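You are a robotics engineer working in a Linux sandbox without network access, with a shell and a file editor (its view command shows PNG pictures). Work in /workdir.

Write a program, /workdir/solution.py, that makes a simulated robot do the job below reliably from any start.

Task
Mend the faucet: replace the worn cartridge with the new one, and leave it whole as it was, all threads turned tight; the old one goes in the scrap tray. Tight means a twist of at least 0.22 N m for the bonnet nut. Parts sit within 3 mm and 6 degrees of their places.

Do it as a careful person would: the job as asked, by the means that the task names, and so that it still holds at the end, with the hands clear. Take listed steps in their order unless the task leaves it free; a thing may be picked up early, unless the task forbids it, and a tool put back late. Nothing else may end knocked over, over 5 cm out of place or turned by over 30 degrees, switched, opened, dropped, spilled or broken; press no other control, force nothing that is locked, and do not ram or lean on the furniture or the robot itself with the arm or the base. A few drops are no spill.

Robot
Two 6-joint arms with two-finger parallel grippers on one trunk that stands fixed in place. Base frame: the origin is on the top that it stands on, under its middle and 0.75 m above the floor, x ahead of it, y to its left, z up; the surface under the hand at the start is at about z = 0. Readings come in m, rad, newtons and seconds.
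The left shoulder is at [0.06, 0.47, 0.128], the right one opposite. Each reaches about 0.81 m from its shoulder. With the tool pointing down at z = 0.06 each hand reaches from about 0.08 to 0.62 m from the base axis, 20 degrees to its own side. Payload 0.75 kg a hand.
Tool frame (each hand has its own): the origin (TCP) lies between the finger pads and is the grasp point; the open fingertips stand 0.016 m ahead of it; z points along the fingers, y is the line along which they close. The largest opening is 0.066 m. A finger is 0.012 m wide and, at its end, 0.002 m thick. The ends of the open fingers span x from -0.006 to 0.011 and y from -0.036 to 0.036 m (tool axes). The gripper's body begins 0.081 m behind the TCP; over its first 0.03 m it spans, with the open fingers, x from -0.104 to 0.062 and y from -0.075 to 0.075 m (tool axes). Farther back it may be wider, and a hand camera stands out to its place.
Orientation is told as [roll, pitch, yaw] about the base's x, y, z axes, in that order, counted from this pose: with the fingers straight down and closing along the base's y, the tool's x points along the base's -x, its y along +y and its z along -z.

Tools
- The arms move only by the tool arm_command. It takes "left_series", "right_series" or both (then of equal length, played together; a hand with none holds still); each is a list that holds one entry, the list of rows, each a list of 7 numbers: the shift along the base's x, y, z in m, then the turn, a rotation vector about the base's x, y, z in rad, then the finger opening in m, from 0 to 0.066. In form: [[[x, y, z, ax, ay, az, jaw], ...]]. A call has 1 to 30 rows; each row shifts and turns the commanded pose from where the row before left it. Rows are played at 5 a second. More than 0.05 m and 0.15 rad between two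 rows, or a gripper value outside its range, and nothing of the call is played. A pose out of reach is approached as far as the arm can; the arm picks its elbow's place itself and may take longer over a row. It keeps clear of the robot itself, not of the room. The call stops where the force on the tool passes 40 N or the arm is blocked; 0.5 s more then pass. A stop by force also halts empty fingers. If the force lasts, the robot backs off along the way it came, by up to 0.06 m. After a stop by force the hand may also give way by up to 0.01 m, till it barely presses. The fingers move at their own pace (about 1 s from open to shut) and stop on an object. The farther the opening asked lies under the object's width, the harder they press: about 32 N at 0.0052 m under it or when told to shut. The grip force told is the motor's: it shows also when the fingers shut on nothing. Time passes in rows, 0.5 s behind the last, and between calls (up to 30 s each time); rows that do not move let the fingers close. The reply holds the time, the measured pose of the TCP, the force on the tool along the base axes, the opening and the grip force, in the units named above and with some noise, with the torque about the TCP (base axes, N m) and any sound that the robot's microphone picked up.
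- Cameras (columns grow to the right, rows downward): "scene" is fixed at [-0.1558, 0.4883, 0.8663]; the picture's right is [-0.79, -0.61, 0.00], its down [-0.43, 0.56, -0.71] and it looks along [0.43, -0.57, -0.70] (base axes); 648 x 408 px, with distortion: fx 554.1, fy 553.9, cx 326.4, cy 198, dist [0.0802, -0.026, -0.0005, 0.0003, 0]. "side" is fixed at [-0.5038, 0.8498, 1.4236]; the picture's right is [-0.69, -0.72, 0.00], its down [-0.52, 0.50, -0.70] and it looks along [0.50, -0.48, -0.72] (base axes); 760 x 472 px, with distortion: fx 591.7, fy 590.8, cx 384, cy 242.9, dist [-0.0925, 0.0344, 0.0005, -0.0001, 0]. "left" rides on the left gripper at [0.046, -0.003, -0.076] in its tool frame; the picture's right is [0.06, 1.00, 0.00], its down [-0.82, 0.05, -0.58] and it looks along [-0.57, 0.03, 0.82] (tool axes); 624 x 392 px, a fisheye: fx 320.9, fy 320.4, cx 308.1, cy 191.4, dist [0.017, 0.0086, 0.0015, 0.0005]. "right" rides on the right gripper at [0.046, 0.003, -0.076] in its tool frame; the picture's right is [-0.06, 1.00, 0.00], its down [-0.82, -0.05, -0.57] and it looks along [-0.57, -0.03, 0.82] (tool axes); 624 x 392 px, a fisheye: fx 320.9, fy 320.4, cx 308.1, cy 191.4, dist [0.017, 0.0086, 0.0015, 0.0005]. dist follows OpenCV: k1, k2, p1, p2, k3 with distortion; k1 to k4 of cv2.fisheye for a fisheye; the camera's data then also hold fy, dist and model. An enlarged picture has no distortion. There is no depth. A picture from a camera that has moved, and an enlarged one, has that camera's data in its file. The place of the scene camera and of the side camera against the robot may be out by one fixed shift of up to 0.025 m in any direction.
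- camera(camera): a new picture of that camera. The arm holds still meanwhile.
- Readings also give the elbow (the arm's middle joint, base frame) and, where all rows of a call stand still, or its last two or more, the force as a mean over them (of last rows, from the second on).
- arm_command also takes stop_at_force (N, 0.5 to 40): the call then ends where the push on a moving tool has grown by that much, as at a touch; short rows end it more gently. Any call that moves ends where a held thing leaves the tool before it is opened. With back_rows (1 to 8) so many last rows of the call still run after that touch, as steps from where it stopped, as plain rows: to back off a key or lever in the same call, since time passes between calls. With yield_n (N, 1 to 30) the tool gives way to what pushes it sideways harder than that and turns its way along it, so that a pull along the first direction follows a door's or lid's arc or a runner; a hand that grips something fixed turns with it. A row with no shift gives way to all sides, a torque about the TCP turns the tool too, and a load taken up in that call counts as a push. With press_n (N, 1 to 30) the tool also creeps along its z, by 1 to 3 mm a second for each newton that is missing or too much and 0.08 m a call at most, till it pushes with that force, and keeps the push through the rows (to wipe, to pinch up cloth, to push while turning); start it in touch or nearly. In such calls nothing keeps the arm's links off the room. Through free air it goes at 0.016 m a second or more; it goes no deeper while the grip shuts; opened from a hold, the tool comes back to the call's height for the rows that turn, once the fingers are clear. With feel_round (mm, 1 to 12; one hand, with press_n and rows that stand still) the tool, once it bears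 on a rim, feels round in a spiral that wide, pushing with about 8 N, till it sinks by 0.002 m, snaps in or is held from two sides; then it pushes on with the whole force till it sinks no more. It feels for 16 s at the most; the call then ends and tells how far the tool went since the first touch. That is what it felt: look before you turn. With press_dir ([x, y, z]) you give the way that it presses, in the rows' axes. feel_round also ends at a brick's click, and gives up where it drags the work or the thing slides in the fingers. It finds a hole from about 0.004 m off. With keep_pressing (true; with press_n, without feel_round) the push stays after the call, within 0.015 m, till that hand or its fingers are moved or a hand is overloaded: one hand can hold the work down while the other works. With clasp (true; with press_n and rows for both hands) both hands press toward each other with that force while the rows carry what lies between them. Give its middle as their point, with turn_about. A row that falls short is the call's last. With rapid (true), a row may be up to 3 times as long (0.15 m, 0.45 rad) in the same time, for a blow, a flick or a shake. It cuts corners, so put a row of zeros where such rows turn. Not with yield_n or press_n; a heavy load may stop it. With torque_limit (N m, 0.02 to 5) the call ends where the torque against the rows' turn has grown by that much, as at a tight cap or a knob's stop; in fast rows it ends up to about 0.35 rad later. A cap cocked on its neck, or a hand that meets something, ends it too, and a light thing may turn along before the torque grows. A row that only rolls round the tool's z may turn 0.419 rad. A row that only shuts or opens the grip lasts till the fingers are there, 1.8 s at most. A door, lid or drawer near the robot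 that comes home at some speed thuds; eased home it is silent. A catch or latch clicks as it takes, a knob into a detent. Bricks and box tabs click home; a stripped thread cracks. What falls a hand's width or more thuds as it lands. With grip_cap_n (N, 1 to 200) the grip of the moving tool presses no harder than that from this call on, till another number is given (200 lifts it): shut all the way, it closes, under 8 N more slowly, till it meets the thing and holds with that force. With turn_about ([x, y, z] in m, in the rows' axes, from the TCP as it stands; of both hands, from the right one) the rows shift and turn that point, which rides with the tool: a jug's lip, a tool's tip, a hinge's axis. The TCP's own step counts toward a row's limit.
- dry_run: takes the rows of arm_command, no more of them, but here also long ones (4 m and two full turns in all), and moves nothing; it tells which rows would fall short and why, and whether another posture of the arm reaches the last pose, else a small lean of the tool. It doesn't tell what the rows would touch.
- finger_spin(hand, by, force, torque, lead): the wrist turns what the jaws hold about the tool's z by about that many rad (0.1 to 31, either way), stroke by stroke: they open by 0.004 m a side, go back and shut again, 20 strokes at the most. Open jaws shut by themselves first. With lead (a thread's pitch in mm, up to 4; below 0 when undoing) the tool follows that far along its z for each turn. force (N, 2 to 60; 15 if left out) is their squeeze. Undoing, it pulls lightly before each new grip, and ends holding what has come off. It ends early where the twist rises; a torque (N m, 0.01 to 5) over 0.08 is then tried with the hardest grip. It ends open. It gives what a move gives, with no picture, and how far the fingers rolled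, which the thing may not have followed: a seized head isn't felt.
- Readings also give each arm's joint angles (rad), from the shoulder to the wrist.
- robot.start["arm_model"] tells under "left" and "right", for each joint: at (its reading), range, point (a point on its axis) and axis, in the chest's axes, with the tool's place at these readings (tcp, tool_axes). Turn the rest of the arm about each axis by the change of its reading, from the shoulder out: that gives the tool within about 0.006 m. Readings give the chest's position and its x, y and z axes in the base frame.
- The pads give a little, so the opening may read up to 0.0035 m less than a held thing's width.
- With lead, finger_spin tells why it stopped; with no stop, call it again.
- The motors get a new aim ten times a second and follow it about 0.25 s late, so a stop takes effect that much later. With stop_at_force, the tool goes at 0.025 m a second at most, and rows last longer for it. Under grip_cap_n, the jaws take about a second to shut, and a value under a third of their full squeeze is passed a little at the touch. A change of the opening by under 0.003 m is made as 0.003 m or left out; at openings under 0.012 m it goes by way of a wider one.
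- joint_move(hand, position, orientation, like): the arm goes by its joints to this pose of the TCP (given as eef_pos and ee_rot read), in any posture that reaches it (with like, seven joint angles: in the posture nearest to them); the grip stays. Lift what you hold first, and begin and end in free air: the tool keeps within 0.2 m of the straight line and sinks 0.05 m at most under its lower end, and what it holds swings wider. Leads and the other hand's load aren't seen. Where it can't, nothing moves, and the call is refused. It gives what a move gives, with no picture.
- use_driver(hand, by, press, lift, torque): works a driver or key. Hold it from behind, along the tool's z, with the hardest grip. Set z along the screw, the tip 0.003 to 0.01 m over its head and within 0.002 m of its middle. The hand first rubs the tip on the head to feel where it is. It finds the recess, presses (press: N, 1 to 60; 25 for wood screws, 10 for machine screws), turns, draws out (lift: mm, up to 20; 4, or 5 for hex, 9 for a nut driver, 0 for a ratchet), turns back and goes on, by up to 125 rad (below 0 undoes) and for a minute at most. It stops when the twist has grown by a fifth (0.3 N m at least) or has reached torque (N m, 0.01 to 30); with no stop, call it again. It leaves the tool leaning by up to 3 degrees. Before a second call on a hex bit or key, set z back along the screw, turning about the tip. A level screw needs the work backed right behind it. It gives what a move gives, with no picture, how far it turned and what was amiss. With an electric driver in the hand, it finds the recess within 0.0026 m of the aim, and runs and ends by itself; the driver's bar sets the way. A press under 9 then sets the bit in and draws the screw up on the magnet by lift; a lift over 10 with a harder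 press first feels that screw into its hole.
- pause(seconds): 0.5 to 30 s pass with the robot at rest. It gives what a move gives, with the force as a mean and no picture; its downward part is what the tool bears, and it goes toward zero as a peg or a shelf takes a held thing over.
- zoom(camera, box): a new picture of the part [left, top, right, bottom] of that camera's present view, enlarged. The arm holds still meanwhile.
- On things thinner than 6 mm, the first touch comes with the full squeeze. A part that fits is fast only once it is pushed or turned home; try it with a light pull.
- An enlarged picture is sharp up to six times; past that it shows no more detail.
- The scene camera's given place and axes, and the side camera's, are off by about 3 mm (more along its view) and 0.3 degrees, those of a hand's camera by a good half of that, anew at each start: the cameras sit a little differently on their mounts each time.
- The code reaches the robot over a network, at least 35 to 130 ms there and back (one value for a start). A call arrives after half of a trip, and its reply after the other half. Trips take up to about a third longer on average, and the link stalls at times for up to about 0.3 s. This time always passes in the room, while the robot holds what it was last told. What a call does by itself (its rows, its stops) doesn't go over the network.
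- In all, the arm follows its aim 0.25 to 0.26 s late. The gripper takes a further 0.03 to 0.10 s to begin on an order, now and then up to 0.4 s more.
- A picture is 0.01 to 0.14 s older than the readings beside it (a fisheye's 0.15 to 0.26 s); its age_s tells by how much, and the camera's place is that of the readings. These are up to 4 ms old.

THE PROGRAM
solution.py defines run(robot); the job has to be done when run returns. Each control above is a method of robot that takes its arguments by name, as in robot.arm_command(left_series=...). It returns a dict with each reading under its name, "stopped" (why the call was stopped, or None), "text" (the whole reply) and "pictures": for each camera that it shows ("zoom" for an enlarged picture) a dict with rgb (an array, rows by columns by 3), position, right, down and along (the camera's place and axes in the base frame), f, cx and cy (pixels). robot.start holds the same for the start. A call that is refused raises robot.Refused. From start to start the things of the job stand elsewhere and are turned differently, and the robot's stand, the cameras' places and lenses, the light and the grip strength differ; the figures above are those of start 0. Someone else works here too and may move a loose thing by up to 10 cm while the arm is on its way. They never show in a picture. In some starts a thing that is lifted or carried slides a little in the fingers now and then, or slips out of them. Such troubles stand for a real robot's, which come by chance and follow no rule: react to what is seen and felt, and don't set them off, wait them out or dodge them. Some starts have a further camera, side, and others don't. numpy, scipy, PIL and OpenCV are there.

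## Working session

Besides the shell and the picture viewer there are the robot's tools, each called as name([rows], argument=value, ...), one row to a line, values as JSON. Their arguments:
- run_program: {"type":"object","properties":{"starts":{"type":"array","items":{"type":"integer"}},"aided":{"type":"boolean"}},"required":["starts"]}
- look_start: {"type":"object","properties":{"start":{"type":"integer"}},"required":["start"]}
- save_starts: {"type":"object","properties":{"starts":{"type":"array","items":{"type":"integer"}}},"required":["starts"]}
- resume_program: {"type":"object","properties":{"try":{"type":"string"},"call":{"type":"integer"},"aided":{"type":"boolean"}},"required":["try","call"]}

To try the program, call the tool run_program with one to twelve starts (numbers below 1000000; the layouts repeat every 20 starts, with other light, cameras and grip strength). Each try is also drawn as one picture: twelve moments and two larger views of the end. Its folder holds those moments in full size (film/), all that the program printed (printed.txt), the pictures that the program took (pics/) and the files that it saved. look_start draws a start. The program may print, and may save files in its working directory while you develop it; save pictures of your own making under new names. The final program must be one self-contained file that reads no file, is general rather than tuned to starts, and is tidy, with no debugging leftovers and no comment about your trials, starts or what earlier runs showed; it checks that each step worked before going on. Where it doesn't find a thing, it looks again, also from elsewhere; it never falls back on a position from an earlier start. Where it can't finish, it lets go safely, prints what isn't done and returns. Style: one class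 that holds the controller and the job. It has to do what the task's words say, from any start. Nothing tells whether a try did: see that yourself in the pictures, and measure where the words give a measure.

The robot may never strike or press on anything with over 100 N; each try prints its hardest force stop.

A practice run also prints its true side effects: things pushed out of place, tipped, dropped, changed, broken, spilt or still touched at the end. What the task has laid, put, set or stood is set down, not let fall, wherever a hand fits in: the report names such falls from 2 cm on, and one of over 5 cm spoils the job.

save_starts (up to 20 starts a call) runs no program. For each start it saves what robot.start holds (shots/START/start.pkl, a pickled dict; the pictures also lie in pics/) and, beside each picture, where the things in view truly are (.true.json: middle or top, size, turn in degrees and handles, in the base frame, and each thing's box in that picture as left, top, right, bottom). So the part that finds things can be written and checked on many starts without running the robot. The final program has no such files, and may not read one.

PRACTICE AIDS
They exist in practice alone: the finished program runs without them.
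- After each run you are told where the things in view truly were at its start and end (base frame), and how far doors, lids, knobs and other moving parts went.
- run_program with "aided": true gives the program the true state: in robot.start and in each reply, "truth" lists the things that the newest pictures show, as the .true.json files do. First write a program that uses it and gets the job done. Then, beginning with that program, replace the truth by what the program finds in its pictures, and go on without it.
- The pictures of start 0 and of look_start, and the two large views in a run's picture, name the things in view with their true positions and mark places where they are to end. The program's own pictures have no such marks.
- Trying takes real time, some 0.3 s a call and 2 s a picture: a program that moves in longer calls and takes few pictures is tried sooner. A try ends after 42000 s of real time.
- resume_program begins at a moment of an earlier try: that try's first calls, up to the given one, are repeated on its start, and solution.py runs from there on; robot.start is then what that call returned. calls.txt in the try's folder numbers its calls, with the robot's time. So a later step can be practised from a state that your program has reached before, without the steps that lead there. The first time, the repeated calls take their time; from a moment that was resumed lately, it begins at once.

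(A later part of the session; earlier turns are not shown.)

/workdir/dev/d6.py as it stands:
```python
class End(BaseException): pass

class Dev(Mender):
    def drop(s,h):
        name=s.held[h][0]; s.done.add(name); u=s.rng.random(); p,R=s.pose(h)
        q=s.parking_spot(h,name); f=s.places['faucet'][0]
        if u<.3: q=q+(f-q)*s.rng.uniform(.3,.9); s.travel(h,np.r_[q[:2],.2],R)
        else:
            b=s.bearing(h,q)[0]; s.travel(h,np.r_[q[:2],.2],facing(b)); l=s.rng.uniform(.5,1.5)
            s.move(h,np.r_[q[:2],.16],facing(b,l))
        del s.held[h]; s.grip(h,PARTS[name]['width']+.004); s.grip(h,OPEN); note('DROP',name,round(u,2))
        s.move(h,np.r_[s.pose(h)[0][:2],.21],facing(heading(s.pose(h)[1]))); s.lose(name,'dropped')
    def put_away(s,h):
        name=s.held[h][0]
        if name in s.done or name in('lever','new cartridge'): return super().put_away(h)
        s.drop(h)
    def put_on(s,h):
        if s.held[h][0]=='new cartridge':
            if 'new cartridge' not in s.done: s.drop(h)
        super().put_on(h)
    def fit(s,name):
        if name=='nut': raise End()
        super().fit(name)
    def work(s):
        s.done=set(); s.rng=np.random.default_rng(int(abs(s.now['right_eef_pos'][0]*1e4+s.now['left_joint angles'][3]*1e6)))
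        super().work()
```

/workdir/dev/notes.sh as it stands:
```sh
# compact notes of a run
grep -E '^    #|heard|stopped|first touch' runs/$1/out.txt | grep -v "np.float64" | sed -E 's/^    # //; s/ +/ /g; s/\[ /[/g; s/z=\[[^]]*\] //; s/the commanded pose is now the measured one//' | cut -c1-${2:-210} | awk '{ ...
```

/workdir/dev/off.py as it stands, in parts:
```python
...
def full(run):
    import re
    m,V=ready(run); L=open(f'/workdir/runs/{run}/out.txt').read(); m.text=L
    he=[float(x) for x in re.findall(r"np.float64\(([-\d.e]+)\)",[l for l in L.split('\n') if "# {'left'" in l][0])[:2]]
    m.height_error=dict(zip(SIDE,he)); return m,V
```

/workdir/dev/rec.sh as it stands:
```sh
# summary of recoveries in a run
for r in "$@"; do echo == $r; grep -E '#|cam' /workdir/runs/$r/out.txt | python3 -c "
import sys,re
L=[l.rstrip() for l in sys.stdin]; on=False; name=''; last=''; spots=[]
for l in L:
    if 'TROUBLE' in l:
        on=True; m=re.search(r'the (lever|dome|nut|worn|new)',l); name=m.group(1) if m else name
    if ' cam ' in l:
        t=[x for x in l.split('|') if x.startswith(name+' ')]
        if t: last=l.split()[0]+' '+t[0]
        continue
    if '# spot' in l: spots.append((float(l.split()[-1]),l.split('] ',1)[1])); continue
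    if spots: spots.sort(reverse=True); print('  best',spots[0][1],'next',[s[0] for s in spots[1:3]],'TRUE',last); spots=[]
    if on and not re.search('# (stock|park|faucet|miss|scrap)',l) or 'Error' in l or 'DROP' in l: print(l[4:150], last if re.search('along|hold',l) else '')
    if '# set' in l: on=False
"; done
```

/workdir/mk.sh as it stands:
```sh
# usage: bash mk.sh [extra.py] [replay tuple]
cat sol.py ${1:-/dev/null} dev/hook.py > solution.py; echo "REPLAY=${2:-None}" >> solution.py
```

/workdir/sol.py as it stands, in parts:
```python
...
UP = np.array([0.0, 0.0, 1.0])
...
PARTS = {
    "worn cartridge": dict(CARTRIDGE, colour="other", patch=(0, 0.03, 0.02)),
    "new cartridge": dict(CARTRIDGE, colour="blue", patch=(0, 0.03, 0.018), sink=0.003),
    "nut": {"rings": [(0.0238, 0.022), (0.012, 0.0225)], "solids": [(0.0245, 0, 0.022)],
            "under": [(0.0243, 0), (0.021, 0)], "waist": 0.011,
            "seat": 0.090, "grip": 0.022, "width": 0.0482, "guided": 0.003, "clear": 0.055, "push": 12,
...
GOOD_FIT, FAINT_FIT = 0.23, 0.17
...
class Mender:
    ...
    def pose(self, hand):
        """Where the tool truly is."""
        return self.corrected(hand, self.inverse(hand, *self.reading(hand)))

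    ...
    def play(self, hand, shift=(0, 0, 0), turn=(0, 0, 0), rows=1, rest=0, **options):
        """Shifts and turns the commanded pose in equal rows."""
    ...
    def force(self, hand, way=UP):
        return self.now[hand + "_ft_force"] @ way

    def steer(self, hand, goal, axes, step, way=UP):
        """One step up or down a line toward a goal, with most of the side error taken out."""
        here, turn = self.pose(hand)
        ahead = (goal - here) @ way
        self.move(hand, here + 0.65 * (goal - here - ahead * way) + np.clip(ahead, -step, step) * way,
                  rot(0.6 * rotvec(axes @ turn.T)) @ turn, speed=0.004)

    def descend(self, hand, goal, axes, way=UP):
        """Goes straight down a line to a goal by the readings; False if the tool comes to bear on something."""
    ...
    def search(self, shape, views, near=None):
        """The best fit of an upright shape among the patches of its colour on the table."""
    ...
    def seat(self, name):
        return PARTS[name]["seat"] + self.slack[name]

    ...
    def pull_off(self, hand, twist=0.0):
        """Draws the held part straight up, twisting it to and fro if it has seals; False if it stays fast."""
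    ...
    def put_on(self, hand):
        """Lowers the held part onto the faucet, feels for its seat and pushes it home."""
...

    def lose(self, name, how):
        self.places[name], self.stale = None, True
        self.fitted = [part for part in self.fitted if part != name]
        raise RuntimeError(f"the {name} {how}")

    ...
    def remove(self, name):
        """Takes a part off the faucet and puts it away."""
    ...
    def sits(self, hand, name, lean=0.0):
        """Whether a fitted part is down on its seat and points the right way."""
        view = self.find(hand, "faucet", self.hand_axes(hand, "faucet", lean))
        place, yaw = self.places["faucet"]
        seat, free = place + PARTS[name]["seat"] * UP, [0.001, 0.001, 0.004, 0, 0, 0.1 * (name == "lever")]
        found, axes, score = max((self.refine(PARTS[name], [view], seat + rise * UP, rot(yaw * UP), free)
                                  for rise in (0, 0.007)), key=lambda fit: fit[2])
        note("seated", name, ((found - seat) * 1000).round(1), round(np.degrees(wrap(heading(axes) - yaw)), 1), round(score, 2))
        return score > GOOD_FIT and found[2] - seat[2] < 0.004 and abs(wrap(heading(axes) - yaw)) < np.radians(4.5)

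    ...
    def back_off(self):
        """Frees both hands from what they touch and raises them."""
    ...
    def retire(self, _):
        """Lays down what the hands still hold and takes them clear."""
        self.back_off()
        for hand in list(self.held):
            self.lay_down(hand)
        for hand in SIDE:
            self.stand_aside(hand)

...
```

```bash
cd /workdir && n=$(grep -n "does not come off" runs/025_start42/out.txt | head -1 | cut -d: -f1); sed -n "$((n-42)),$((n+36))p" runs/025_start42/out.txt | sed -E 's/ +/ /g; s/\[ /[/g' | cut -c1-190; for r in 40 41 43 45 48; do echo == $r; grep -E "pull_off" runs/025_start$r/out.txt | grep -v move | grep -E "o=0.02" | sed -E 's/.* ([0-9.]+) *\] z.*F=\[[^,]*, [^,]*, ([^]]*)\] Tz=([^ ]*).*/\1:\2:\3/' | tr '\n' ' '; echo; done
```

```text
238 l move<steer<descend p=[-79.8 143.4 39.2] z=[0.4 0.4] yaw=-113.4 F=[0.5, -0.9, 2.9] Tz=-0.03 o=0.048 
239 l move<steer<descend p=[-79.5 144.3 33.2] z=[0.3 0.5] yaw=-113.3 F=[-0.9, -0.7, 2.1] Tz=-0.07 o=0.048 
240 l move<steer<descend p=[-79.6 144.1 27.3] z=[0.3 0.5] yaw=-113.1 F=[-0.4, -1.3, 2.3] Tz=-0.05 o=0.048 
241 l move<steer<descend p=[-78.8 145.4 22.5] z=[0.3 1.2] yaw=-113.4 F=[1.1, 2.7, 0.6] Tz=-0.05 o=0.048 
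242 l move<steer<descend p=[-79.5 143.5 20.7] z=[0. 0.6] yaw=-113.0 F=[-0.9, -1.7, 1.4] Tz=0.03 o=0.048 
243 l move<steer<descend p=[-79.4 143.8 19.7] z=[0.3 0.6] yaw=-113.0 F=[1.5, 4.0, 8.5] Tz=-0.01 o=0.048 
244 l move<steer<descend p=[-79.4 143.8 19.7] z=[0.3 0.6] yaw=-113.0 F=[1.4, 5.6, 16.9] Tz=0.02 o=0.048 
 # set [-80.1 143.7 -1.2]
245 l relieve<let_go<set_down p=[-79.4 143.8 19.7] z=[0.3 0.6] yaw=-113.0 F=[0.7, 3.2, 9.2] Tz=0.0 o=0.048 
246 l relieve<let_go<set_down p=[-79.4 143.8 19.7] z=[0.3 0.6] yaw=-113.0 F=[1.1, 1.9, 3.9] Tz=0.04 o=0.048 
247 l grip<let_go<set_down p=[-79.5 144. 19.6] z=[0.3 0.5] yaw=-113.6 F=[-0.4, -1.0, 3.0] Tz=-0.01 o=0.066 
248 l move<steer<let_go p=[-77.7 148.7 20.7] z=[0.9 1.9] yaw=-113.5 F=[-0.5, 1.0, -5.4] Tz=-0.04 o=0.066 
249 l move<steer<let_go p=[-78.5 145. 32. ] z=[0.9 1.7] yaw=-112.6 F=[-0.2, -0.1, -4.8] Tz=-0.01 o=0.066 
250 l move<steer<let_go p=[-79.5 143.3 43.1] z=[0.4 0.8] yaw=-112.8 F=[-0.5, -0.2, -6.2] Tz=-0.04 o=0.066 
251 l move<steer<let_go p=[-79. 143.5 54.1] z=[0.5 0.5] yaw=-112.8 F=[-0.2, -0.3, -5.4] Tz=0.01 o=0.066 
252 l move<travel<find p=[-80.2 142. 86.5] z=[0.4 0.5] yaw=-112.9 F=[-0.1, -0.6, -4.6] Tz=-0.05 o=0.066 
253 cam left |faucet [192, 20, 50] -88 0 |new [202, 295, 42] -137 0 |dome [46, 243, 17] -107 0 |nut [-82, 143, 12] 158 0 |lever [32, 150, 18] -90 0
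 # nut [-80.3 143.4 -1.4] -41.7 0.48
254 l move<travel<stand_aside p=[-82.5 138.4 203.6] z=[0.3 0.4] yaw=-112.9 F=[0.0, 0.4, -3.5] Tz=0.01 o=0.066 
255 l move<travel<stand_aside p=[236.2 478.3 289.8] z=[0.8 -0.4] yaw=-0.4 F=[-3.0, -0.7, -3.0] Tz=0.02 o=0.066 
256 r move<travel<find p=[223.7 21.1 195.1] z=[-0.3 -0.7] yaw=72.0 F=[-0.9, -6.3, -1.1] Tz=0.01 o=0.066 
257 cam right |faucet [192, 20, 50] -88 0 |new [202, 295, 42] -137 0 |dome [46, 243, 17] -107 0 |nut [-82, 143, 12] 158 0 |lever [32, 150, 18] -90 0 |worn [221, 21, 104] -88 0
 # faucet [223.4 21.3 -0.5] 2.2 0.4
258 r move<take<remove p=[225. 22.5 152.4] z=[-0.3 -1.4] yaw=71.7 F=[5.4, 17.2, 1.3] Tz=0.02 o=0.066 
259 r move<steer<descend p=[224.2 21.2 146.5] z=[0.1 -0.3] yaw=71.7 F=[5.4, 16.1, 3.7] Tz=0.03 o=0.066 
260 r move<steer<descend p=[223.1 20.2 140.7] z=[0.1 -0.3] yaw=71.7 F=[5.0, 15.5, 2.6] Tz=0.05 o=0.066 
261 r move<steer<descend p=[222.2 21.8 139. ] z=[-0.2 0.1] yaw=71.3 F=[4.9, 14.2, 1.2] Tz=0.04 o=0.066 
262 r move<steer<descend p=[222. 21.4 135.2] z=[-0.2 -0. ] yaw=71.3 F=[4.5, 13.7, 3.0] Tz=0.01 o=0.066 
263 r move<steer<descend p=[222.6 21.9 131.7] z=[0. 0.2] yaw=71.7 F=[5.7, 15.2, 1.8] Tz=0.0 o=0.066 
264 r move<steer<descend p=[222.4 21.2 129.4] z=[0. 0.3] yaw=71.8 F=[4.4, 14.8, 1.6] Tz=-0.01 o=0.066 
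 # miss [0.4 1. -0.4] True
265 r grip<close_on<take p=[223.1 20.9 129.6] z=[0. 0.3] yaw=71.8 F=[4.5, 15.0, 0.1] Tz=0.0 o=0.0217 
266 r pull_off<remove<attempt p=[223.2 19.2 130.2] z=[-0.5 0. ] yaw=84.8 F=[-2.9, -8.3, -15.2] Tz=-0.18 o=0.0214 
267 r pull_off<remove<attempt p=[222.6 18.2 133.8] z=[0.3 -0.7] yaw=58.6 F=[-4.7, -12.6, -15.2] Tz=0.14 o=0.0217 
268 r pull_off<remove<attempt p=[223.9 17.8 137.8] z=[-0.5 -0.4] yaw=84.1 F=[-3.0, -8.8, -11.5] Tz=-0.21 o=0.0214 
269 r pull_off<remove<attempt p=[224.1 19.3 143.8] z=[0.3 -0.2] yaw=58.5 F=[0.8, 2.3, -0.2] Tz=0.16 o=0.0214 
270 r pull_off<remove<attempt p=[224. 18.3 146.6] z=[-0.5 -0.3] yaw=83.9 F=[-0.2, -0.5, -6.5] Tz=-0.21 o=0.0214 
271 r pull_off<remove<attempt p=[222.6 18.6 151.1] z=[0.3 -0.5] yaw=58.9 F=[-3.4, -12.1, -13.0] Tz=0.26 o=0.0214 
272 r pull_off<remove<attempt p=[224.1 18.4 156.1] z=[-0.5 -0.4] yaw=84.4 F=[-5.3, -15.9, -15.8] Tz=-0.23 o=0.0214 
273 r pull_off<remove<attempt p=[222.9 19.7 158.9] z=[0.3 -0.3] yaw=59.4 F=[-0.9, -4.4, -9.8] Tz=0.26 o=0.0214 
274 r pull_off<remove<attempt p=[223.7 18.9 164.7] z=[-0.5 -0.1] yaw=85.2 F=[-4.2, -12.7, -13.8] Tz=-0.05 o=0.0214 
275 r pull_off<remove<attempt p=[224.3 24.5 152.7] z=[0.8 4.1] yaw=85.9 F=[2.4, 6.7, 21.5] Tz=0.03 o=0.0214 
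 # TROUBLE the worn cartridge does not come off 
276 r relieve<let_go<back_off p=[224.3 24.6 152.7] z=[0.8 4.2] yaw=85.9 F=[-0.1, -0.8, 15.4] Tz=0.02 o=0.0214 
277 r relieve<let_go<back_off p=[224.2 24.4 152.6] z=[0.7 3.8] yaw=85.8 F=[-1.5, -3.1, 9.3] Tz=0.0 o=0.0214 
278 r relieve<let_go<back_off p=[224.4 23.5 152.6] z=[0.6 3.6] yaw=85.9 F=[-2.0, -3.7, 7.8] Tz=-0.02 o=0.0214 
279 r relieve<let_go<back_off p=[224.4 23.5 152.5] z=[0.5 3.4] yaw=85.9 F=[-1.0, -4.9, 6.6] Tz=-0.04 o=0.0214 
280 r relieve<let_go<back_off p=[224.4 23.5 152.5] z=[0.5 3.2] yaw=85.9 F=[-0.7, -4.8, 5.4] Tz=0.04 o=0.0214 
281 r relieve<let_go<back_off p=[224.4 23.4 152.5] z=[0.5 3. ] yaw=85.9 F=[-0.5, -5.7, 3.9] Tz=0.04 o=0.0214 
282 r grip<let_go<back_off p=[224.2 23. 152.5] z=[0.5 2.9] yaw=85.9 F=[-1.0, -0.7, 0.3] Tz=0.01 o=0.0657 
283 r move<steer<let_go p=[222.7 19.3 152.6] z=[-0.1 1.5] yaw=85.9 F=[-4.2, -12.5, -3.8] Tz=-0.01 o=0.0657 
284 r move<steer<let_go p=[224.1 22.6 164.4] z=[0.2 2.1] yaw=86.0 F=[-3.9, -12.0, -3.3] Tz=-0.03 o=0.0657 
285 r move<steer<let_go p=[224.6 23.1 174.8] z=[0.5 2.5] yaw=85.9 F=[-3.4, -11.9, -4.8] Tz=0.03 o=0.0657 
286 r move<steer<let_go p=[224.5 23.9 182.3] z=[0.4 2.8] yaw=86.0 F=[-1.8, -5.4, -3.8] Tz=-0.01 o=0.0657 
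287 r move<steer<back_off p=[224.4 23.8 204.7] z=[0.5 3.1] yaw=86.0 F=[-4.5, -12.9, -4.7] Tz=0.0 o=0.0657 
288 r move<travel<find p=[225.4 20.8 200.5] z=[0.3 0.1] yaw=71.6 F=[-4.3, -14.6, -5.6] Tz=0.02 o=0.0657 
289 cam right |faucet [193, 18, 50] -89 0 |new [202, 295, 42] -137 0 |dome [46, 243, 17] -107 0 |nut [-82, 143, 12] 158 0 |lever [32, 150, 18] -90 0 |worn [222, 21, 123] -60 5
 # faucet [224.8 20.3 -1.1] 1.4 0.24
290 r move<take<remove p=[224.5 21.1 151.6] z=[-0.3 -1.7] yaw=71.0 F=[5.7, 16.9, 3.4] Tz=0.03 o=0.0657 
291 r move<steer<descend p=[223.6 21.2 146.2] z=[-0.3 -0.7] yaw=71.5 F=[5.8, 15.6, 2.7] Tz=-0.01 o=0.0657 
292 r move<steer<descend p=[223.5 19.9 140.5] z=[-0. -0.2] yaw=71.4 F=[4.9, 15.6, 2.2] Tz=0.01 o=0.0657 
293 r move<steer<descend p=[224.3 20.6 139.1] z=[0.1 0. ] yaw=71.4 F=[4.5, 13.8, 2.2] Tz=-0.01 o=0.0657 
294 r move<steer<descend p=[224.9 19.9 135.2] z=[0.1 0. ] yaw=71.4 F=[5.3, 14.0, 2.1] Tz=-0.01 o=0.0657 
295 r move<steer<descend p=[225.3 20.5 134.4] z=[0.1 0.2] yaw=71.4 F=[4.3, 13.1, 2.9] Tz=-0.01 o=0.0657 
296 r move<steer<descend p=[225.2 20.2 130.7] z=[0.1 0.1] yaw=71.4 F=[4.4, 14.5, 1.8] Tz=0.0 o=0.0657 
297 r move<steer<descend p=[225. 19.9 128.2] z=[0. 0.] yaw=71.4 F=[3.6, 14.3, 1.1] Tz=-0.02 o=0.0657 
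 # miss [0.2 -0.3 0.8] True
298 r grip<close_on<take p=[223.9 20. 128.3] z=[-0. 0.2] yaw=71.4 F=[4.3, 13.3, 0.3] Tz=0.02 o=0.0335 
 # TROUBLE the fingers did not close on the worn cartridge 
299 r grip<let_go<back_off p=[223.7 19.5 128.9] z=[-0.1 -0.1] yaw=71.4 F=[-1.2, -4.5, -0.2] Tz=-0.04 o=0.066 
300 r move<steer<let_go p=[223.8 19.7 138. ] z=[-0.1 -0.1] yaw=71.5 F=[-0.9, -2.4, -4.1] Tz=0.0 o=0.066 
301 r move<steer<let_go p=[224.4 19.9 147. ] z=[-0.3 0.1] yaw=71.3 F=[3.1, 8.6, -0.3] Tz=-0.07 o=0.066 
302 r move<steer<let_go p=[224.7 20.3 158.4] z=[-0.2 0.4] yaw=71.4 F=[-1.0, -0.8, -4.6] Tz=-0.03 o=0.066 
303 r move<steer<let_go p=[225.5 19.9 174.9] z=[0.2 0.6] yaw=71.4 F=[-2.2, -5.6, -4.3] Tz=0.04 o=0.066 
304 r move<steer<back_off p=[225. 19.6 201.6] z=[0.5 1.3] yaw=71.4 F=[-4.6, -14.3, -6.1] Tz=-0.01 o=0.066 
305 r move<travel<find p=[224.8 19.9 201.1] z=[-0.1 -0.1] yaw=71.4 F=[-5.5, -14.0, -5.3] Tz=-0.01 o=0.066 
306 cam right |faucet [193, 18, 50] -89 0 |new [202, 295, 42] -137 0 |dome [46, 243, 17] -107 0 |nut [-82, 143, 12] 158 0 |lever [32, 150, 18] -90 0 |worn [222, 21, 123] -60 5
 # faucet [224.5 20.2 -0.8] 1.3 0.25
307 r move<take<remove p=[225.5 21.5 152. ] z=[-0.4 -1.1] yaw=71.3 F=[5.8, 16.6, 2.8] Tz=-0.02 o=0.066 
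== 40

== 41

== 43

== 45

== 48
```

```bash
cd /workdir && cat > dev/pulls.py <<'E'
import sys,re,glob
for r in sorted(sum((glob.glob(f'/workdir/runs/{a}*') for a in sys.argv[2:]),[])):
    try: L=open(r+'/out.txt').read().split('\n')
    except: continue
    o=[];z0=None
    for l in L:
        m=re.search(r'p=\[ *(\S+) +(\S+) +([-\d.]+) *\].*F=\[(.*?)\] Tz=(\S+) o=(\S+)',l)
        if not m: continue
        if 'pull_off' in l and abs(float(m[6])-float(sys.argv[1]))<.003:
            z0=z0 or zl; o.append(f"{float(m[3])-z0:.0f}:{float(m[4].split(',')[2]):.0f}")
        zl=float(m[3])
    if o: print(r[-11:],' '.join(o))
E
python3 dev/pulls.py .022 018 019 022 024 025; python3 dev/pulls.py .039 019 025;  python3 dev/pulls.py .048 019 025; python3 dev/pulls.py .055 019 025
```

```text
/018_start0 3:-14 4:0 12:-11 12:-1 20:-13 20:-2 31:-10 48:-5
018_start16 -0:0 2:-7 3:-3 8:-10 9:-6 13:-9 14:-8 21:-12 23:-2 26:-9 30:-3 41:-5
/018_start9 0:-2 1:-5 4:-6 6:-8 10:-13 12:-7 18:-10 20:-4 25:-5 27:-1 32:-8 47:-4
019_start21 -0:2 2:-8 2:-3 5:-7 6:-0 11:-15 12:-2 18:-15 19:-5 26:-15 28:-5 37:-5 51:-5
019_start25 0:-4 0:6 5:-10 4:4 12:-11 11:3 20:-11 19:3 28:-10 26:4 41:-6
019_start28 1:-7 1:1 3:-11 4:-3 9:-10 10:-6 15:-11 18:-4 22:-9 24:-9 31:-10 46:-4
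/019_start3 1:-14 9:-11 9:-5 18:-10 20:-13 26:-10 27:-10 38:-4 55:-6
019_start30 0:-12 5:-10 12:-12 13:-5 19:-10 22:-11 30:-7 37:-2 54:-5
019_start31 -0:5 2:-5 2:-1 6:-10 7:-3 13:-9 14:-2 21:-9 21:-4 28:-8 28:-2 34:-5 50:-6
019_start32 0:-0 6:-11 6:1 14:-11 13:2 22:-12 21:3 37:-6 48:-5
/024_start0 0:-2 0:3 4:-7 4:-1 10:-10 11:-0 17:-10 18:-6 24:-12 25:-0 39:-6 53:-5
024_start16 -0:-0 2:-7 3:-5 7:-9 9:-5 13:-9 16:-10 22:-12 24:-9 30:-10 32:-5 46:-4
/024_start9 0:-6 1:-2 4:-11 6:-9 11:-6 13:-7 18:-11 22:1 25:-14 28:-5 37:-0 46:-5
025_start40 2:-10 1:-0 8:-12 9:2 15:-10 16:1 24:-8 24:-2 35:-4 49:-5
025_start41 0:1 2:-4 2:3 7:-10 8:-2 12:-9 14:-4 21:-11 22:-2 30:-11 47:-4
025_start42 1:-15 4:-15 8:-12 14:-0 17:-6 22:-13 26:-16 29:-10 35:-14 23:22
025_start43 0:-3 8:-14 9:-3 17:-10 19:-9 27:-10 28:-6 42:-4
025_start45 7:-13 7:2 17:-11 16:3 25:-11 25:3 39:-6 50:-6
025_start48 0:-5 0:-1 4:-10 4:-1 8:-12 9:-4 15:-13 16:-5 24:-12 24:-5 30:-11 33:-4 45:-6
019_start21 0:-8 3:-6 6:-8 9:-7 15:-5 29:-6
019_start22 0:-4 0:-12 5:-4 7:-7 12:-5 14:-4 30:-6
019_start25 0:-12 6:-7 12:-6 21:-6 35:-7
019_start28 0:-5 0:-11 5:-5 8:-5 11:-6 14:-5 25:-5
/019_start3 0:-7 0:-10 3:-4 8:-5 10:-4 14:-5 24:-5
019_start30 0:-9 2:-19 3:-22 11:-6 17:-5 34:-6
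019_start31 0:-5 4:-7 7:-3 8:-7 10:-8 14:-4 27:-6
019_start32 0:-5 0:-8 0:-13 7:-6 11:-6 16:-7 35:-6
025_start40 0:-5 6:-6 10:-6 16:-5 29:-6
025_start41 0:-5 5:-8 10:-7 14:-6 27:-5
025_start42 0:-2 4:-6 8:-6 11:-6 15:-5 28:-6
025_start43 0:-5 0:-11 0:-14 6:-5 9:-4 13:-6 24:-5
025_start45 2:-11 9:-6 15:-5 32:-6
025_start48 0:-5 0:-13 5:-5 8:-5 10:-7 14:-5 26:-5
019_start21 0:-3 1:-5 3:-5 6:-5 9:-4 13:-5 27:-6 35:-5 49:-6 60:-5
019_start25 1:-1 5:-5 10:-4 15:-5 29:-5 38:-5 51:-7 64:-6
019_start28 0:-1 2:-5 4:-5 6:-5 9:-6 11:-6 16:-5 26:-5 36:-6 49:-4 60:-6
/019_start3 0:-3 3:-5 5:-5 9:-4 12:-5 15:-4 24:-5 35:-2 44:-6 56:-6
019_start30 0:-5 3:-5 6:-5 10:-4 14:-5 31:-5 38:-5 51:-5 62:-6
019_start31 0:-6 3:-3 7:-3 8:-5 10:-4 15:-5 28:-6 35:-5 47:-6 56:-6
019_start32 2:-2 5:-5 8:-4 12:-5 15:-5 28:-6 40:-5 52:-6 64:-6
025_start40 0:-7 3:-5 7:-5 10:-5 14:-4 26:-5 37:-6 51:-5 65:-6
025_start41 0:-5 4:-6 5:-7 8:-7 13:-6 27:-5 39:-6 51:-6 66:-6
025_start42 1:-4 2:-6 4:-6 8:-6 11:-4 13:-6 26:-5 36:-6 48:-5 60:-6
025_start43 0:-2 2:-5 4:-5 6:-5 9:-4 13:-6 25:-5 33:-5 46:-6 56:-5
025_start45 0:-5 0:-4 5:-4 8:-5 12:-6 16:-6 30:-6 41:-6 51:-6 63:-6
025_start48 0:-9 2:-4 4:-4 8:-5 12:-5 14:-6 23:-5 34:-5 47:-5 60:-5
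019_start21 0:-5 3:-7 6:-5 10:-5 12:-6 22:-7 34:-5 47:-5 58:-5
019_start25 0:-5 3:-7 9:-5 13:-6 25:-6 41:-5 54:-5 63:-6
019_start28 0:-5 2:-4 5:-5 7:-6 10:-6 13:-5 23:-6 35:-5 48:-4 61:-5
/019_start3 0:-0 1:-4 3:-6 7:-6 9:-6 11:-6 13:-7 24:-5 36:-5 49:-4 59:-5
019_start30 0:-5 5:-6 8:-6 13:-6 25:-5 39:-5 52:-5 61:-5
019_start31 0:0 1:-5 3:-7 4:-7 9:-6 12:-8 16:-6 26:-6 35:-5 47:-5 60:-5
019_start32 0:-4 3:-6 7:-5 11:-5 15:-3 27:-4 40:-5 49:-5 63:-5
025_start40 1:-3 5:-3 7:-4 11:-3 14:-4 24:-4 37:-4 46:-3 60:-5
025_start41 0:-3 2:-6 6:-7 8:-5 12:-7 14:-7 25:-7 35:-6 48:-2 60:-5
025_start42 0:-2 3:-3 5:-4 9:-4 11:-4 15:-4 26:-4 37:-5 47:-4 59:-4
025_start43 0:1 1:-5 3:-6 6:-7 8:-6 12:-7 15:-6 24:-6 36:-5 50:-5 61:-5
025_start45 0:-4 3:-8 7:-6 12:-6 25:-6 39:-4 55:-4 61:-4
025_start48 0:-1 2:-3 4:-4 7:-5 10:-4 12:-4 22:-4 34:-5 46:-5 58:-5
```

```bash
cd /workdir && bash dev/rec.sh 025_start43 025_start48 | sed -E 's/ +/ /g' | cut -c1-170; grep -h -E "# (seated|tight|pressed|home)" runs/025*/out.txt | cut -c7- | sed -E "s/ +/ /g; s/\{.*//" | sort | tr '\n' ';'
```

```text
== 025_start43
# TROUBLE the nut is not where it stood 
# TROUBLE the nut stands where the hand cannot take it 
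 best [ 0.0657 0.2337 -0.0011] 2.0 0.59 next [0.21, 0.16] TRUE 472 nut [76, 234, 12] -147 0 
# grip left (11, 8) 3.1 1.1 29 
# along [1.6 0.1 1.1] [0.3 0.7 0.2] 0.48 0.28 [ 0.0654 0.2357 -0.0012] 478 nut [76, 234, 12] -147 0 
# seize [0.5 0.1 0.9] 0.0481 
# hold nut [ 0.6 -0.4 -0.2] [0.2 2.1 0. ] 0.48 495 nut [81, 198, 192] -147 0 
# hold nut [0.4 0.4 0.9] [-0.2 -0. -0. ] 0.5 498 nut [260, 246, 60] -117 2 
# set [248.5 247.5 3.2] 
== 025_start48
# TROUBLE the new cartridge slipped out of the fingers 
 best [0.2275 0.1296 0.003 ] 0.0 0.55 next [0.37, 0.21] TRUE 381 new [230, 129, 42] 163 0 
# grip left (0, 9) 0.1 0.1 0 
# along [-1.9 -0.4 -1.4] [ 0.1 -0.9 -0. ] 0.55 0.0 [0.2264 0.1311 0.0044] 388 new [230, 129, 42] 163 0 
# seize [-0.6 0.1 0. ] 0.0333 
# hold new cartridge [-0.1 0.1 1.5] [-0.4 1.2 0. ] 0.33 405 new [233, 123, 202] 163 0 
# hold new cartridge [-0.2 1.6 0.3] [ 0.1 0.4 -0. ] 0.34 409 new [320, 35, 83] -32 1 
# set [316.8 34.3 -1.5] 
home [ 0. 0.1 -0.3];home [ 0.1 -0.2 0.9];home [ 0.1 -0.4 -0.4];home [ 0.1 0.9 -0.9];home [ 0.2 0.8 -0.4];home [ 0.4 0.6 -1.9];home [ 0.4 1. -0.5];home [ 0.5 -0.3 -1. ];home [ 0.5 0.2 -1. ];home [ 0.6 -1.1 -3.6];home [ 0.8 -1.9 -5.1];home [ 1. -0.1 0.2];home [ 1.9 -3.1 -4.1];home [-0. -1. -2.4];home [-0.1 -0.6 -0.2];home [-0.1 0.3 -1.6];home [-0.1 0.9 0.2];home [-0.2 -0.3 -0.1];home [-0.6 -0.3 -0.4];home [-1. -0.1 -0.4];pressed [ 0.1 0.2 -0.5] 23.9 True;pressed [ 0.5 -0. -1.3] 25.0 True;pressed [-0.4 0.2 0. ] 22.5 True;pressed [-1.1 0. -1.6] 18.8 True;pressed [0.4 0.4 0.2] 23.0 True;seated dome [ 0.2 0. -0.8] 0.0 0.38;seated dome [ 0.3 -0.3 -1.1] 0.0 0.44;seated dome [ 0.3 0.3 -0.5] 0.0 0.52;seated dome [ 0.3 0.6 -1.8] 0.0 0.5;seated dome [ 0.5 0.2 -1.6] 0.0 0.43;seated lever [ 0.1 0.2 -0.8] 0.4 0.57;seated lever [ 0.3 0.3 -1.9] 0.2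 0.58;seated lever [ 0.4 0.1 -0.5] -0.4 0.48;seated lever [ 0.5 0. -0.8] -1.6 0.49;seated lever [-0. -0. -0.5] -1.8 0.38;seated lever [-0. -0.3 -0.6] -0.2 0.49;seated lever [-0. -0.4 0.3] -0.4 0.49;seated lever [-0.1 -0. 0.8] -1.8 0.4;seated lever [-0.3 -0.1 0.8] -1.0 0.51;seated lever [0.2 0.2 1.7] -0.9 0.44;seated new cartridge [ 0. 0.2 -0.5] 0.0 0.33;seated new cartridge [-0. 0.8 2.9] 0.0 0.52;seated new cartridge [-0.3 0.4 2.3] 0.0 0.51;seated new cartridge [-0.4 0.9 1.3] 0.0 0.45;seated new cartridge [0.2 0.9 3.8] 0.0 0.52;seated nut [ 0. 0.2 -0.3] 0.0 0.42;seated nut [ 0.2 0.2 -0.2] 0.0 0.38;seated nut [ 0.2 0.2 -0.9] 0.0 0.42;seated nut [ 0.2 0.3 -0.4] 0.0 0.39;seated nut [0.1 0.2 0.1] 0.0 0.39;tight 0.36 0.08 ;tight 0.38 0.13 ;tight 0.39 0.07 ;tight 0.42 0.05 ;tight 0.43 0.07 ;
```

```bash
cd /workdir && for r in 40 41 43 45 48; do echo == $r; grep -E "# (seated new|home|agree|\{)|cam" runs/025_start$r/out.txt | awk '/cam/{last=$0; next} /seated new|agree|\{/{print $0; if($0~/seated/) print last} /home/{if(!h++) print $0}' | sed -E 's/ +/ /g; s/np.float64//g; s/\|dome.*//; s/([0-9]\.[0-9]{4})[0-9]+/\1/g' | tr '\n' ' '; echo; done; grep cam runs/025_start43/out.txt | sed -E 's/^([0-9]+) cam ([a-z]).*faucet (\[[^]]*\] [-0-9]+).*/\1\2 \3/' | awk '{k=$2$3$4$5; if(k!=p) printf "%s; ", $0; p=k}'
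```

```text
== 40
 # agree 626  # {'left': (0.0009), 'right': (0.0031)}  # home [ 1.9 -3.1 -4.1]  # seated new cartridge [ 0. 0.2 -0.5] 0.0 0.33 389 cam left |faucet [339, -78, 50] -90 0 |new [370, -78, 104] 152 1  
== 41
 # agree 629  # {'left': (-0.0022), 'right': (-0.0017)}  # home [-0. -1. -2.4]  # seated new cartridge [0.2 0.9 3.8] 0.0 0.52 357 cam left |faucet [177, -25, 50] -63 0 |new [204, -11, 104] 111 1  
== 43
 # agree 521  # {'left': (-0.0009), 'right': (-0.0007)}  # home [ 0.5 -0.3 -1. ]  # seated new cartridge [-0. 0.8 2.9] 0.0 0.52 365 cam left |faucet [201, 38, 50] -48 0 |new [224, 58, 104] 173 1  
== 45
 # agree 732  # {'left': (-0.0009), 'right': (-0.0017)}  # home [ 0.6 -1.1 -3.6]  # seated new cartridge [-0.3 0.4 2.3] 0.0 0.51 371 cam left |faucet [271, -19, 50] -53 0 |new [294, -1, 104] -30 2  
== 48
 # agree 495  # {'left': (-0.0002), 'right': (0.0023)}  # home [ 0.8 -1.9 -5.1]  # seated new cartridge [-0.4 0.9 1.3] 0.0 0.45 497 cam left |faucet [188, -75, 50] -104 0 |new [216, -82, 104] -42 0  
4l [201, 35, 50] -49; 75l [201, 37, 50] -48; 170l [201, 38, 50] -48; 576l [202, 41, 50] -46; 592l [202, 43, 50] -45; 625l [201, 45, 50] -45; 
```

```bash
cd /workdir && python3 - <<'E'
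s=open('sol.py').read()
def rep(a,b,n=1):
    global s
    assert s.count(a)==n,(s.count(a),a)
    s=s.replace(a,b)
rep('''    def lose(self, name, how):
        self.places[name], self.stale = None, True
        self.fitted = [part for part in self.fitted if part != name]
''','''    def forget(self, name):
        self.places[name], self.stale = None, True
        self.fitted = [part for part in self.fitted if part != name]

    def lose(self, name, how):
        self.forget(name)
''')
rep('''                    self.back_off()
                if self.stale and''','''                    self.back_off()
                if count in (2, 5) and name in PARTS and not self.held:
                    self.forget(name)
                if self.stale and''')
rep('''found[2] - seat[2] < 0.004 and''','''found[2] - seat[2] < play and''')
rep('''        return score > GOOD_FIT and found[2]''','''        play = 0.003 + PARTS[name].get("sink", 0.001)
        return score > GOOD_FIT and found[2]''')
open('sol.py','w').write(s)
E
cat > dev/d7.py <<'E'

class End(BaseException): pass
class Dev(Mender):
    def fit(s,name): raise End()
E
bash mk.sh dev/d7.py "('025_start42',304)"; sed -n 303,306p runs/025_start42/calls.txt | cut -c1-150
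```

```text
303 417.9 s arm_command
304 419.7 s arm_command
305 420.7 s arm_command
306 420.7 s camera
```

resume_program(try="025_start42", call=304, aided=true)

```text
start 42: the program ran to its end; ended at 594 s after 91 calls; force stops 0; side effects: none; picture: runs/026_start42/film.png
truly, at the start (base frame, m): spare faucet middle [0.191, 0.019, 0.05], turned -88.0 degrees; new cartridge middle [0.202, 0.295, 0.042], turned -137.0 degrees; trim dome middle [0.221, 0.02, 0.105], turned -88.0 degrees; mixer lever middle [0.194, 0.019, 0.144], turned -88.0 degrees; scrap tray top [0.272, -0.211, 0.004], turned -75.0 degrees; faucet leaflet middle [0.47, 0.121, 0.133], turned -87.0 degrees; scrap tray middle [0.272, -0.211, 0.013], turned -75.0 degrees; parts tray middle [0.203, 0.28, 0.005], turned -95.0 degrees
truly, at the end (base frame, m): spare faucet middle [0.193, 0.018, 0.05], turned -89.0 degrees; new cartridge middle [0.202, 0.295, 0.042], turned -137.0 degrees; trim dome middle [0.046, 0.243, 0.017], turned -107.0 degrees; bonnet nut middle [-0.082, 0.143, 0.012], turned 158.0 degrees; mixer lever middle [0.032, 0.15, 0.018], turned -90.0 degrees; worn cartridge middle [0.271, -0.21, 0.042], turned -83.0 degrees; scrap tray top [0.272, -0.211, 0.004], turned -75.0 degrees; scrap tray middle [0.272, -0.211, 0.013], turned -75.0 degrees; orange t-shirt middle [0.336, 0.553, 0.036], its own corners (two of the hem, then the upper outer ends) [[0.34, 0.474, 0.005], [0.332, 0.546, 0.005], [0.434, 0.602, 0.005], [0.259, 0.498, 0.005]], the middle of its top edge [0.359, 0.637, 0.009], 21% lying open; washing tub middle [0.345, 0.55, 0.035], turned -90.0 degrees; parts tray middle [0.203, 0.28, 0.005], turned -95.0 degrees; faucet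 leaflet middle [0.47, 0.121, 0.133], turned -87.0 degrees
Trouble: the worn cartridge does not come off.
Trouble: the fingers did not close on the worn cartridge.
396 <run_path>.End
```

```bash
cd /workdir && bash dev/notes.sh 026_start42 | tail -22 | cut -c1-260; grep -n "def pull_off" -A 22 sol.py
```

```text
agree 409 | stock faucet [0.2223 0.0198 0.0002] 0.03 0.41 | stock scrap tray [0.2755 -0.2105 -0.0028] 0.27 0.47 | stock new cartridge [0.2032 0.2951 0.0026] 0.0 0.4 | faucet [222.3 20. -0.2] 1.7 0.4 | miss [-0.8 -0.3 -0.9] True | 61 l pull_off<remove<attempt p
park lever 13 | hold lever [-0. 0.8 1.3] [-0. 0.1 -0.2] 0.42 | set [60.7 151.3 -2. ] | lever [60. 150.7 -0.6] 0.0 0.45 | faucet [222. 19.6 0. ] 1.6 0.41 | miss [0.8 0.9 0.4] True | park dome 12 | hold dome [-1.7 -0.6 0.5] [0.3 -0.5 0. ] 0.41 | set [47.8 243.7 
863:    def pull_off(self, hand, twist=0.0):
864-        """Draws the held part straight up, twisting it to and fro if it has seals; False if it stays fast."""
865-        name = self.held[hand][0]
866-        start = self.pose(hand)[0]
867-        for step in range(24):
868-            turn = twist * (-1) ** step * (0.5 if step == 0 else 1)
869-            self.play(hand, 0.004 * UP, turn * UP, int(abs(turn) / 0.14) + 1)
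870-            rise = self.pose(hand)[0][2] - start[2]
871-            if rise > (0.03 if twist else 0.012):
872-                break
873-        if self.force(hand) < -13:
874-            self.play(hand, -(rise + 0.012) * UP, rows=8)
875-            del self.held[hand]
876-            return False
877-        self.fitted.remove(name)
878-        axes = self.pose(hand)[1]
879-        while rise < PARTS[name]["clear"]:
880-            rise += 0.012
881-            self.steer(hand, start + rise * UP, axes, 0.012)
882-        return True
883-
884-    def put_on(self, hand):
885-        """Lowers the held part onto the faucet, feels for its seat and pushes it home."""
```

```bash
cd /workdir && grep -E "^    #" runs/026_start42/out.txt | sed -n '/did not close/,$p' | cut -c7-110 | tr -s ' ' | head -24
python3 - <<'E'
s=open('sol.py').read()
def rep(a,b,n=1):
    global s
    assert s.count(a)==n,(s.count(a),a)
    s=s.replace(a,b)
a=s.index('    def pull_off('); b=s.index('    def put_on(')
s=s[:a]+'''    def pull_off(self, hand, twist=0.0):
        """Draws the held part straight up, twisting it to and fro if it has seals; False if it stays fast."""
        name, start = self.held[hand][0], self.pose(hand)[0]
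        for step in range(28):
            turn = twist * (-1) ** step * (0.5 if step == 0 else 1)
            self.play(hand, 0.004 * UP, turn * UP, int(abs(turn) / 0.14) + 1)
            rise = self.pose(hand)[0][2] - start[2]
            if rise > (0.012 if not twist else 0.033 if self.force(hand) > -9 else 0.045):
                break
        axes = self.pose(hand)[1]
        if self.force(hand) < -13:
            self.descend(hand, start, axes)
            del self.held[hand]
            return False
        self.fitted.remove(name)
        while rise < PARTS[name]["clear"]:
            rise += 0.012
            self.steer(hand, start + rise * UP, axes, 0.012)
        return True

'''+s[b:]
open('sol.py','w').write(s)
E
bash mk.sh dev/d6.py; python3 -c "import solution"
```

```text
TROUBLE the fingers did not close on the worn cartridge 
stock faucet [0.2238 0.019 0.0007] 0.02 0.31
stock scrap tray [ 0.2756 -0.2107 -0.0027] 0.28 0.47
stock new cartridge [0.203 0.2947 0.0037] 0.0 0.46
stock lever [ 0.0602 0.1498 -0.0011] 0.01 0.38
stock dome [ 0.0474 0.2427 -0.0013] -0.38 0.44
stock nut [-0.0806 0.1426 -0.0014] -0.73 0.57
spot [ 0.216 -0.024 0. ] [ 0.2116 -0.0203 0.004 ] 6.0 0.07
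spot [0.224 0.068 0. ] [0.2439 0.0511 0.0012] 6.0 0.04
spot [-0.2 -0.14 0. ] [-0.1942 -0.1805 0.0147] 91.0 0.04
spot [ 0.216 -0.024 0.0235] [ 0.2 -0.0113 0.0279] 3.0 0.1
spot [0.224 0.068 0.0235] [0.2447 0.0536 0.0238] 2.0 0.09
spot [0.2238 0.019 0.068 ] [0.2236 0.0182 0.0846] 4.0 0.38
spot [0.2238 0.019 0.078 ] [0.2238 0.0189 0.0846] 4.0 0.35
spot [0.2238 0.019 0.092 ] [0.2238 0.0188 0.0846] 4.0 0.35
faucet [224.6 23.3 -0.2] 1.2 0.32
miss [0.4 0.4 0.2] True
hold worn cartridge [-0.1 -0.2 2.5] [0.5 0.2 0. ] 0.28
scrap tray [ 273.1 -209.7 -0.5] 15.1 0.46
hold worn cartridge [0.7 0.2 0.1] [-0.3 0.4 -0. ] 0.31
set [ 273.6 -209.9 2.1]
worn cartridge [ 273.1 -209.8 4.4] -19.5 0.43
Traceback (most recent call last):
```

```bash
cd /workdir && sed "s/name in('lever','new cartridge')/name in('lever','new cartridge','dome','nut')/" dev/d6.py > dev/d8.py && bash mk.sh dev/d8.py && python3 -c "import solution"
```

```text
(no output)
```

run_program(starts=[0,16,42,50], aided=true)

```text
start 0: the program ran to its end; ended at 863 s after 619 calls; force stops 0; side effects: none; picture: runs/027_start0/film.png
truly, at the start (base frame, m): spare faucet middle [0.339, -0.077, 0.05], turned -90.0 degrees; new cartridge middle [0.307, 0.145, 0.042], turned 156.0 degrees; trim dome middle [0.368, -0.077, 0.105], turned -90.0 degrees; mixer lever middle [0.342, -0.077, 0.144], turned -90.0 degrees; scrap tray top [0.368, -0.296, 0.004], turned -90.0 degrees; orange t-shirt middle [0.436, 0.453, 0.036], its own corners (two of the hem, then the upper outer ends) [[0.44, 0.374, 0.005], [0.432, 0.446, 0.005], [0.534, 0.502, 0.005], [0.359, 0.398, 0.005]], the middle of its top edge [0.459, 0.537, 0.009], 21% lying open; washing tub middle [0.445, 0.45, 0.035], turned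 -90.0 degrees; scrap tray middle [0.368, -0.296, 0.013], turned -90.0 degrees; faucet leaflet middle [0.566, -0.048, 0.133], turned -87.0 degrees; parts tray middle [0.351, 0.206, 0.005], turned -94.0 degrees
truly, at the end (base frame, m): spare faucet middle [0.339, -0.081, 0.05], turned -91.0 degrees; new cartridge middle [0.368, -0.081, 0.104], turned -2.0 degrees; trim dome middle [0.204, -0.008, 0.017], turned -69.0 degrees; bonnet nut middle [0.256, -0.234, 0.012], turned -168.0 degrees; mixer lever middle [0.181, -0.103, 0.018], turned -91.0 degrees; worn cartridge middle [0.367, -0.295, 0.042], turned -117.0 degrees; scrap tray top [0.368, -0.296, 0.004], turned -90.0 degrees; faucet leaflet middle [0.566, -0.048, 0.133], turned -87.0 degrees; parts tray middle [0.351, 0.206, 0.005], turned -94.0 degrees; scrap tray middle [0.368, -0.296, 0.013], turned -90.0 degrees
Trouble: the worn cartridge dropped.
Trouble: the new cartridge dropped.
620 <run_path>.End

start 16: the program ran to its end; ended at 918 s after 656 calls; force stops 0; side effects: none; picture: runs/027_start16/film.png
truly, at the start (base frame, m): spare faucet middle [0.206, -0.004, 0.05], turned -137.0 degrees; new cartridge middle [0.284, 0.21, 0.042], turned 99.0 degrees; trim dome middle [0.226, -0.025, 0.105], turned -137.0 degrees; mixer lever middle [0.208, -0.006, 0.144], turned -137.0 degrees; scrap tray top [0.266, -0.256, 0.004], turned -93.0 degrees; faucet leaflet middle [0.483, 0.04, 0.133], turned -85.0 degrees; scrap tray middle [0.266, -0.256, 0.013], turned -93.0 degrees; parts tray middle [0.244, 0.25, 0.005], turned -96.0 degrees
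truly, at the end (base frame, m): spare faucet middle [0.207, -0.007, 0.05], turned -139.0 degrees; new cartridge middle [0.225, -0.03, 0.104], turned -23.0 degrees; trim dome middle [0.149, -0.233, 0.017], turned -139.0 degrees; bonnet nut middle [0.048, -0.226, 0.012], turned 161.0 degrees; mixer lever middle [0.088, -0.145, 0.018], turned -91.0 degrees; worn cartridge middle [0.264, -0.253, 0.042], turned -165.0 degrees; scrap tray top [0.266, -0.256, 0.004], turned -93.0 degrees; faucet leaflet middle [0.483, 0.04, 0.133], turned -85.0 degrees; scrap tray middle [0.266, -0.256, 0.013], turned -93.0 degrees; parts tray middle [0.244, 0.25, 0.005], turned -96.0 degrees
Trouble: the worn cartridge dropped.
Trouble: the new cartridge dropped.
657 <run_path>.End

start 42: the program ran to its end; ended at 886 s after 646 calls; force stops 0; side effects: none; picture: runs/027_start42/film.png
truly, at the start (base frame, m): spare faucet middle [0.191, 0.019, 0.05], turned -88.0 degrees; new cartridge middle [0.202, 0.295, 0.042], turned -137.0 degrees; trim dome middle [0.221, 0.02, 0.105], turned -88.0 degrees; mixer lever middle [0.194, 0.019, 0.144], turned -88.0 degrees; scrap tray top [0.272, -0.211, 0.004], turned -75.0 degrees; faucet leaflet middle [0.47, 0.121, 0.133], turned -87.0 degrees; scrap tray middle [0.272, -0.211, 0.013], turned -75.0 degrees; parts tray middle [0.203, 0.28, 0.005], turned -95.0 degrees
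truly, at the end (base frame, m): spare faucet middle [0.193, 0.021, 0.05], turned -87.0 degrees; new cartridge middle [0.223, 0.023, 0.104], turned -150.0 degrees; trim dome middle [0.023, 0.239, 0.017], turned -112.0 degrees; bonnet nut middle [-0.081, 0.143, 0.012], turned 157.0 degrees; mixer lever middle [0.031, 0.151, 0.018], turned -91.0 degrees; worn cartridge middle [0.273, -0.212, 0.042], turned -29.0 degrees; scrap tray top [0.272, -0.211, 0.004], turned -75.0 degrees; faucet leaflet middle [0.47, 0.121, 0.133], turned -87.0 degrees; scrap tray middle [0.272, -0.211, 0.013], turned -75.0 degrees; parts tray middle [0.203, 0.28, 0.005], turned -95.0 degrees
Trouble: the worn cartridge dropped.
Trouble: the new cartridge dropped.
647 <run_path>.End

start 50: the program ran to its end; ended at 1174 s after 862 calls; force stops 0; side effects: none; picture: runs/027_start50/film.png
truly, at the start (base frame, m): spare faucet middle [0.286, -0.027, 0.05], turned -64.0 degrees; new cartridge middle [0.292, 0.212, 0.042], turned -15.0 degrees; trim dome middle [0.313, -0.015, 0.105], turned -64.0 degrees; mixer lever middle [0.289, -0.026, 0.144], turned -64.0 degrees; scrap tray top [0.323, -0.268, 0.004], turned -59.0 degrees; scrap tray middle [0.323, -0.268, 0.013], turned -59.0 degrees; faucet leaflet middle [0.529, -0.014, 0.133], turned -90.0 degrees; parts tray middle [0.291, 0.247, 0.005], turned -89.0 degrees
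truly, at the end (base frame, m): spare faucet middle [0.286, -0.028, 0.05], turned -65.0 degrees; new cartridge middle [0.312, -0.016, 0.104], turned 105.0 degrees; trim dome middle [0.206, -0.198, 0.017], turned -64.0 degrees; bonnet nut middle [0.111, -0.194, 0.012], turned -123.0 degrees; mixer lever middle [0.147, -0.111, 0.018], turned -90.0 degrees; worn cartridge middle [0.322, -0.27, 0.042], turned -88.0 degrees; scrap tray top [0.323, -0.268, 0.004], turned -59.0 degrees; faucet leaflet middle [0.529, -0.014, 0.133], turned -90.0 degrees; parts tray middle [0.291, 0.247, 0.005], turned -89.0 degrees; scrap tray middle [0.323, -0.268, 0.013], turned -59.0 degrees
Trouble: the worn cartridge dropped.
Trouble: the new cartridge dropped.
Trouble: the fingers did not close on the new cartridge.
Trouble: the fingers did not close on the new cartridge.
Trouble: the new cartridge did not sit right.
863 <run_path>.End
```

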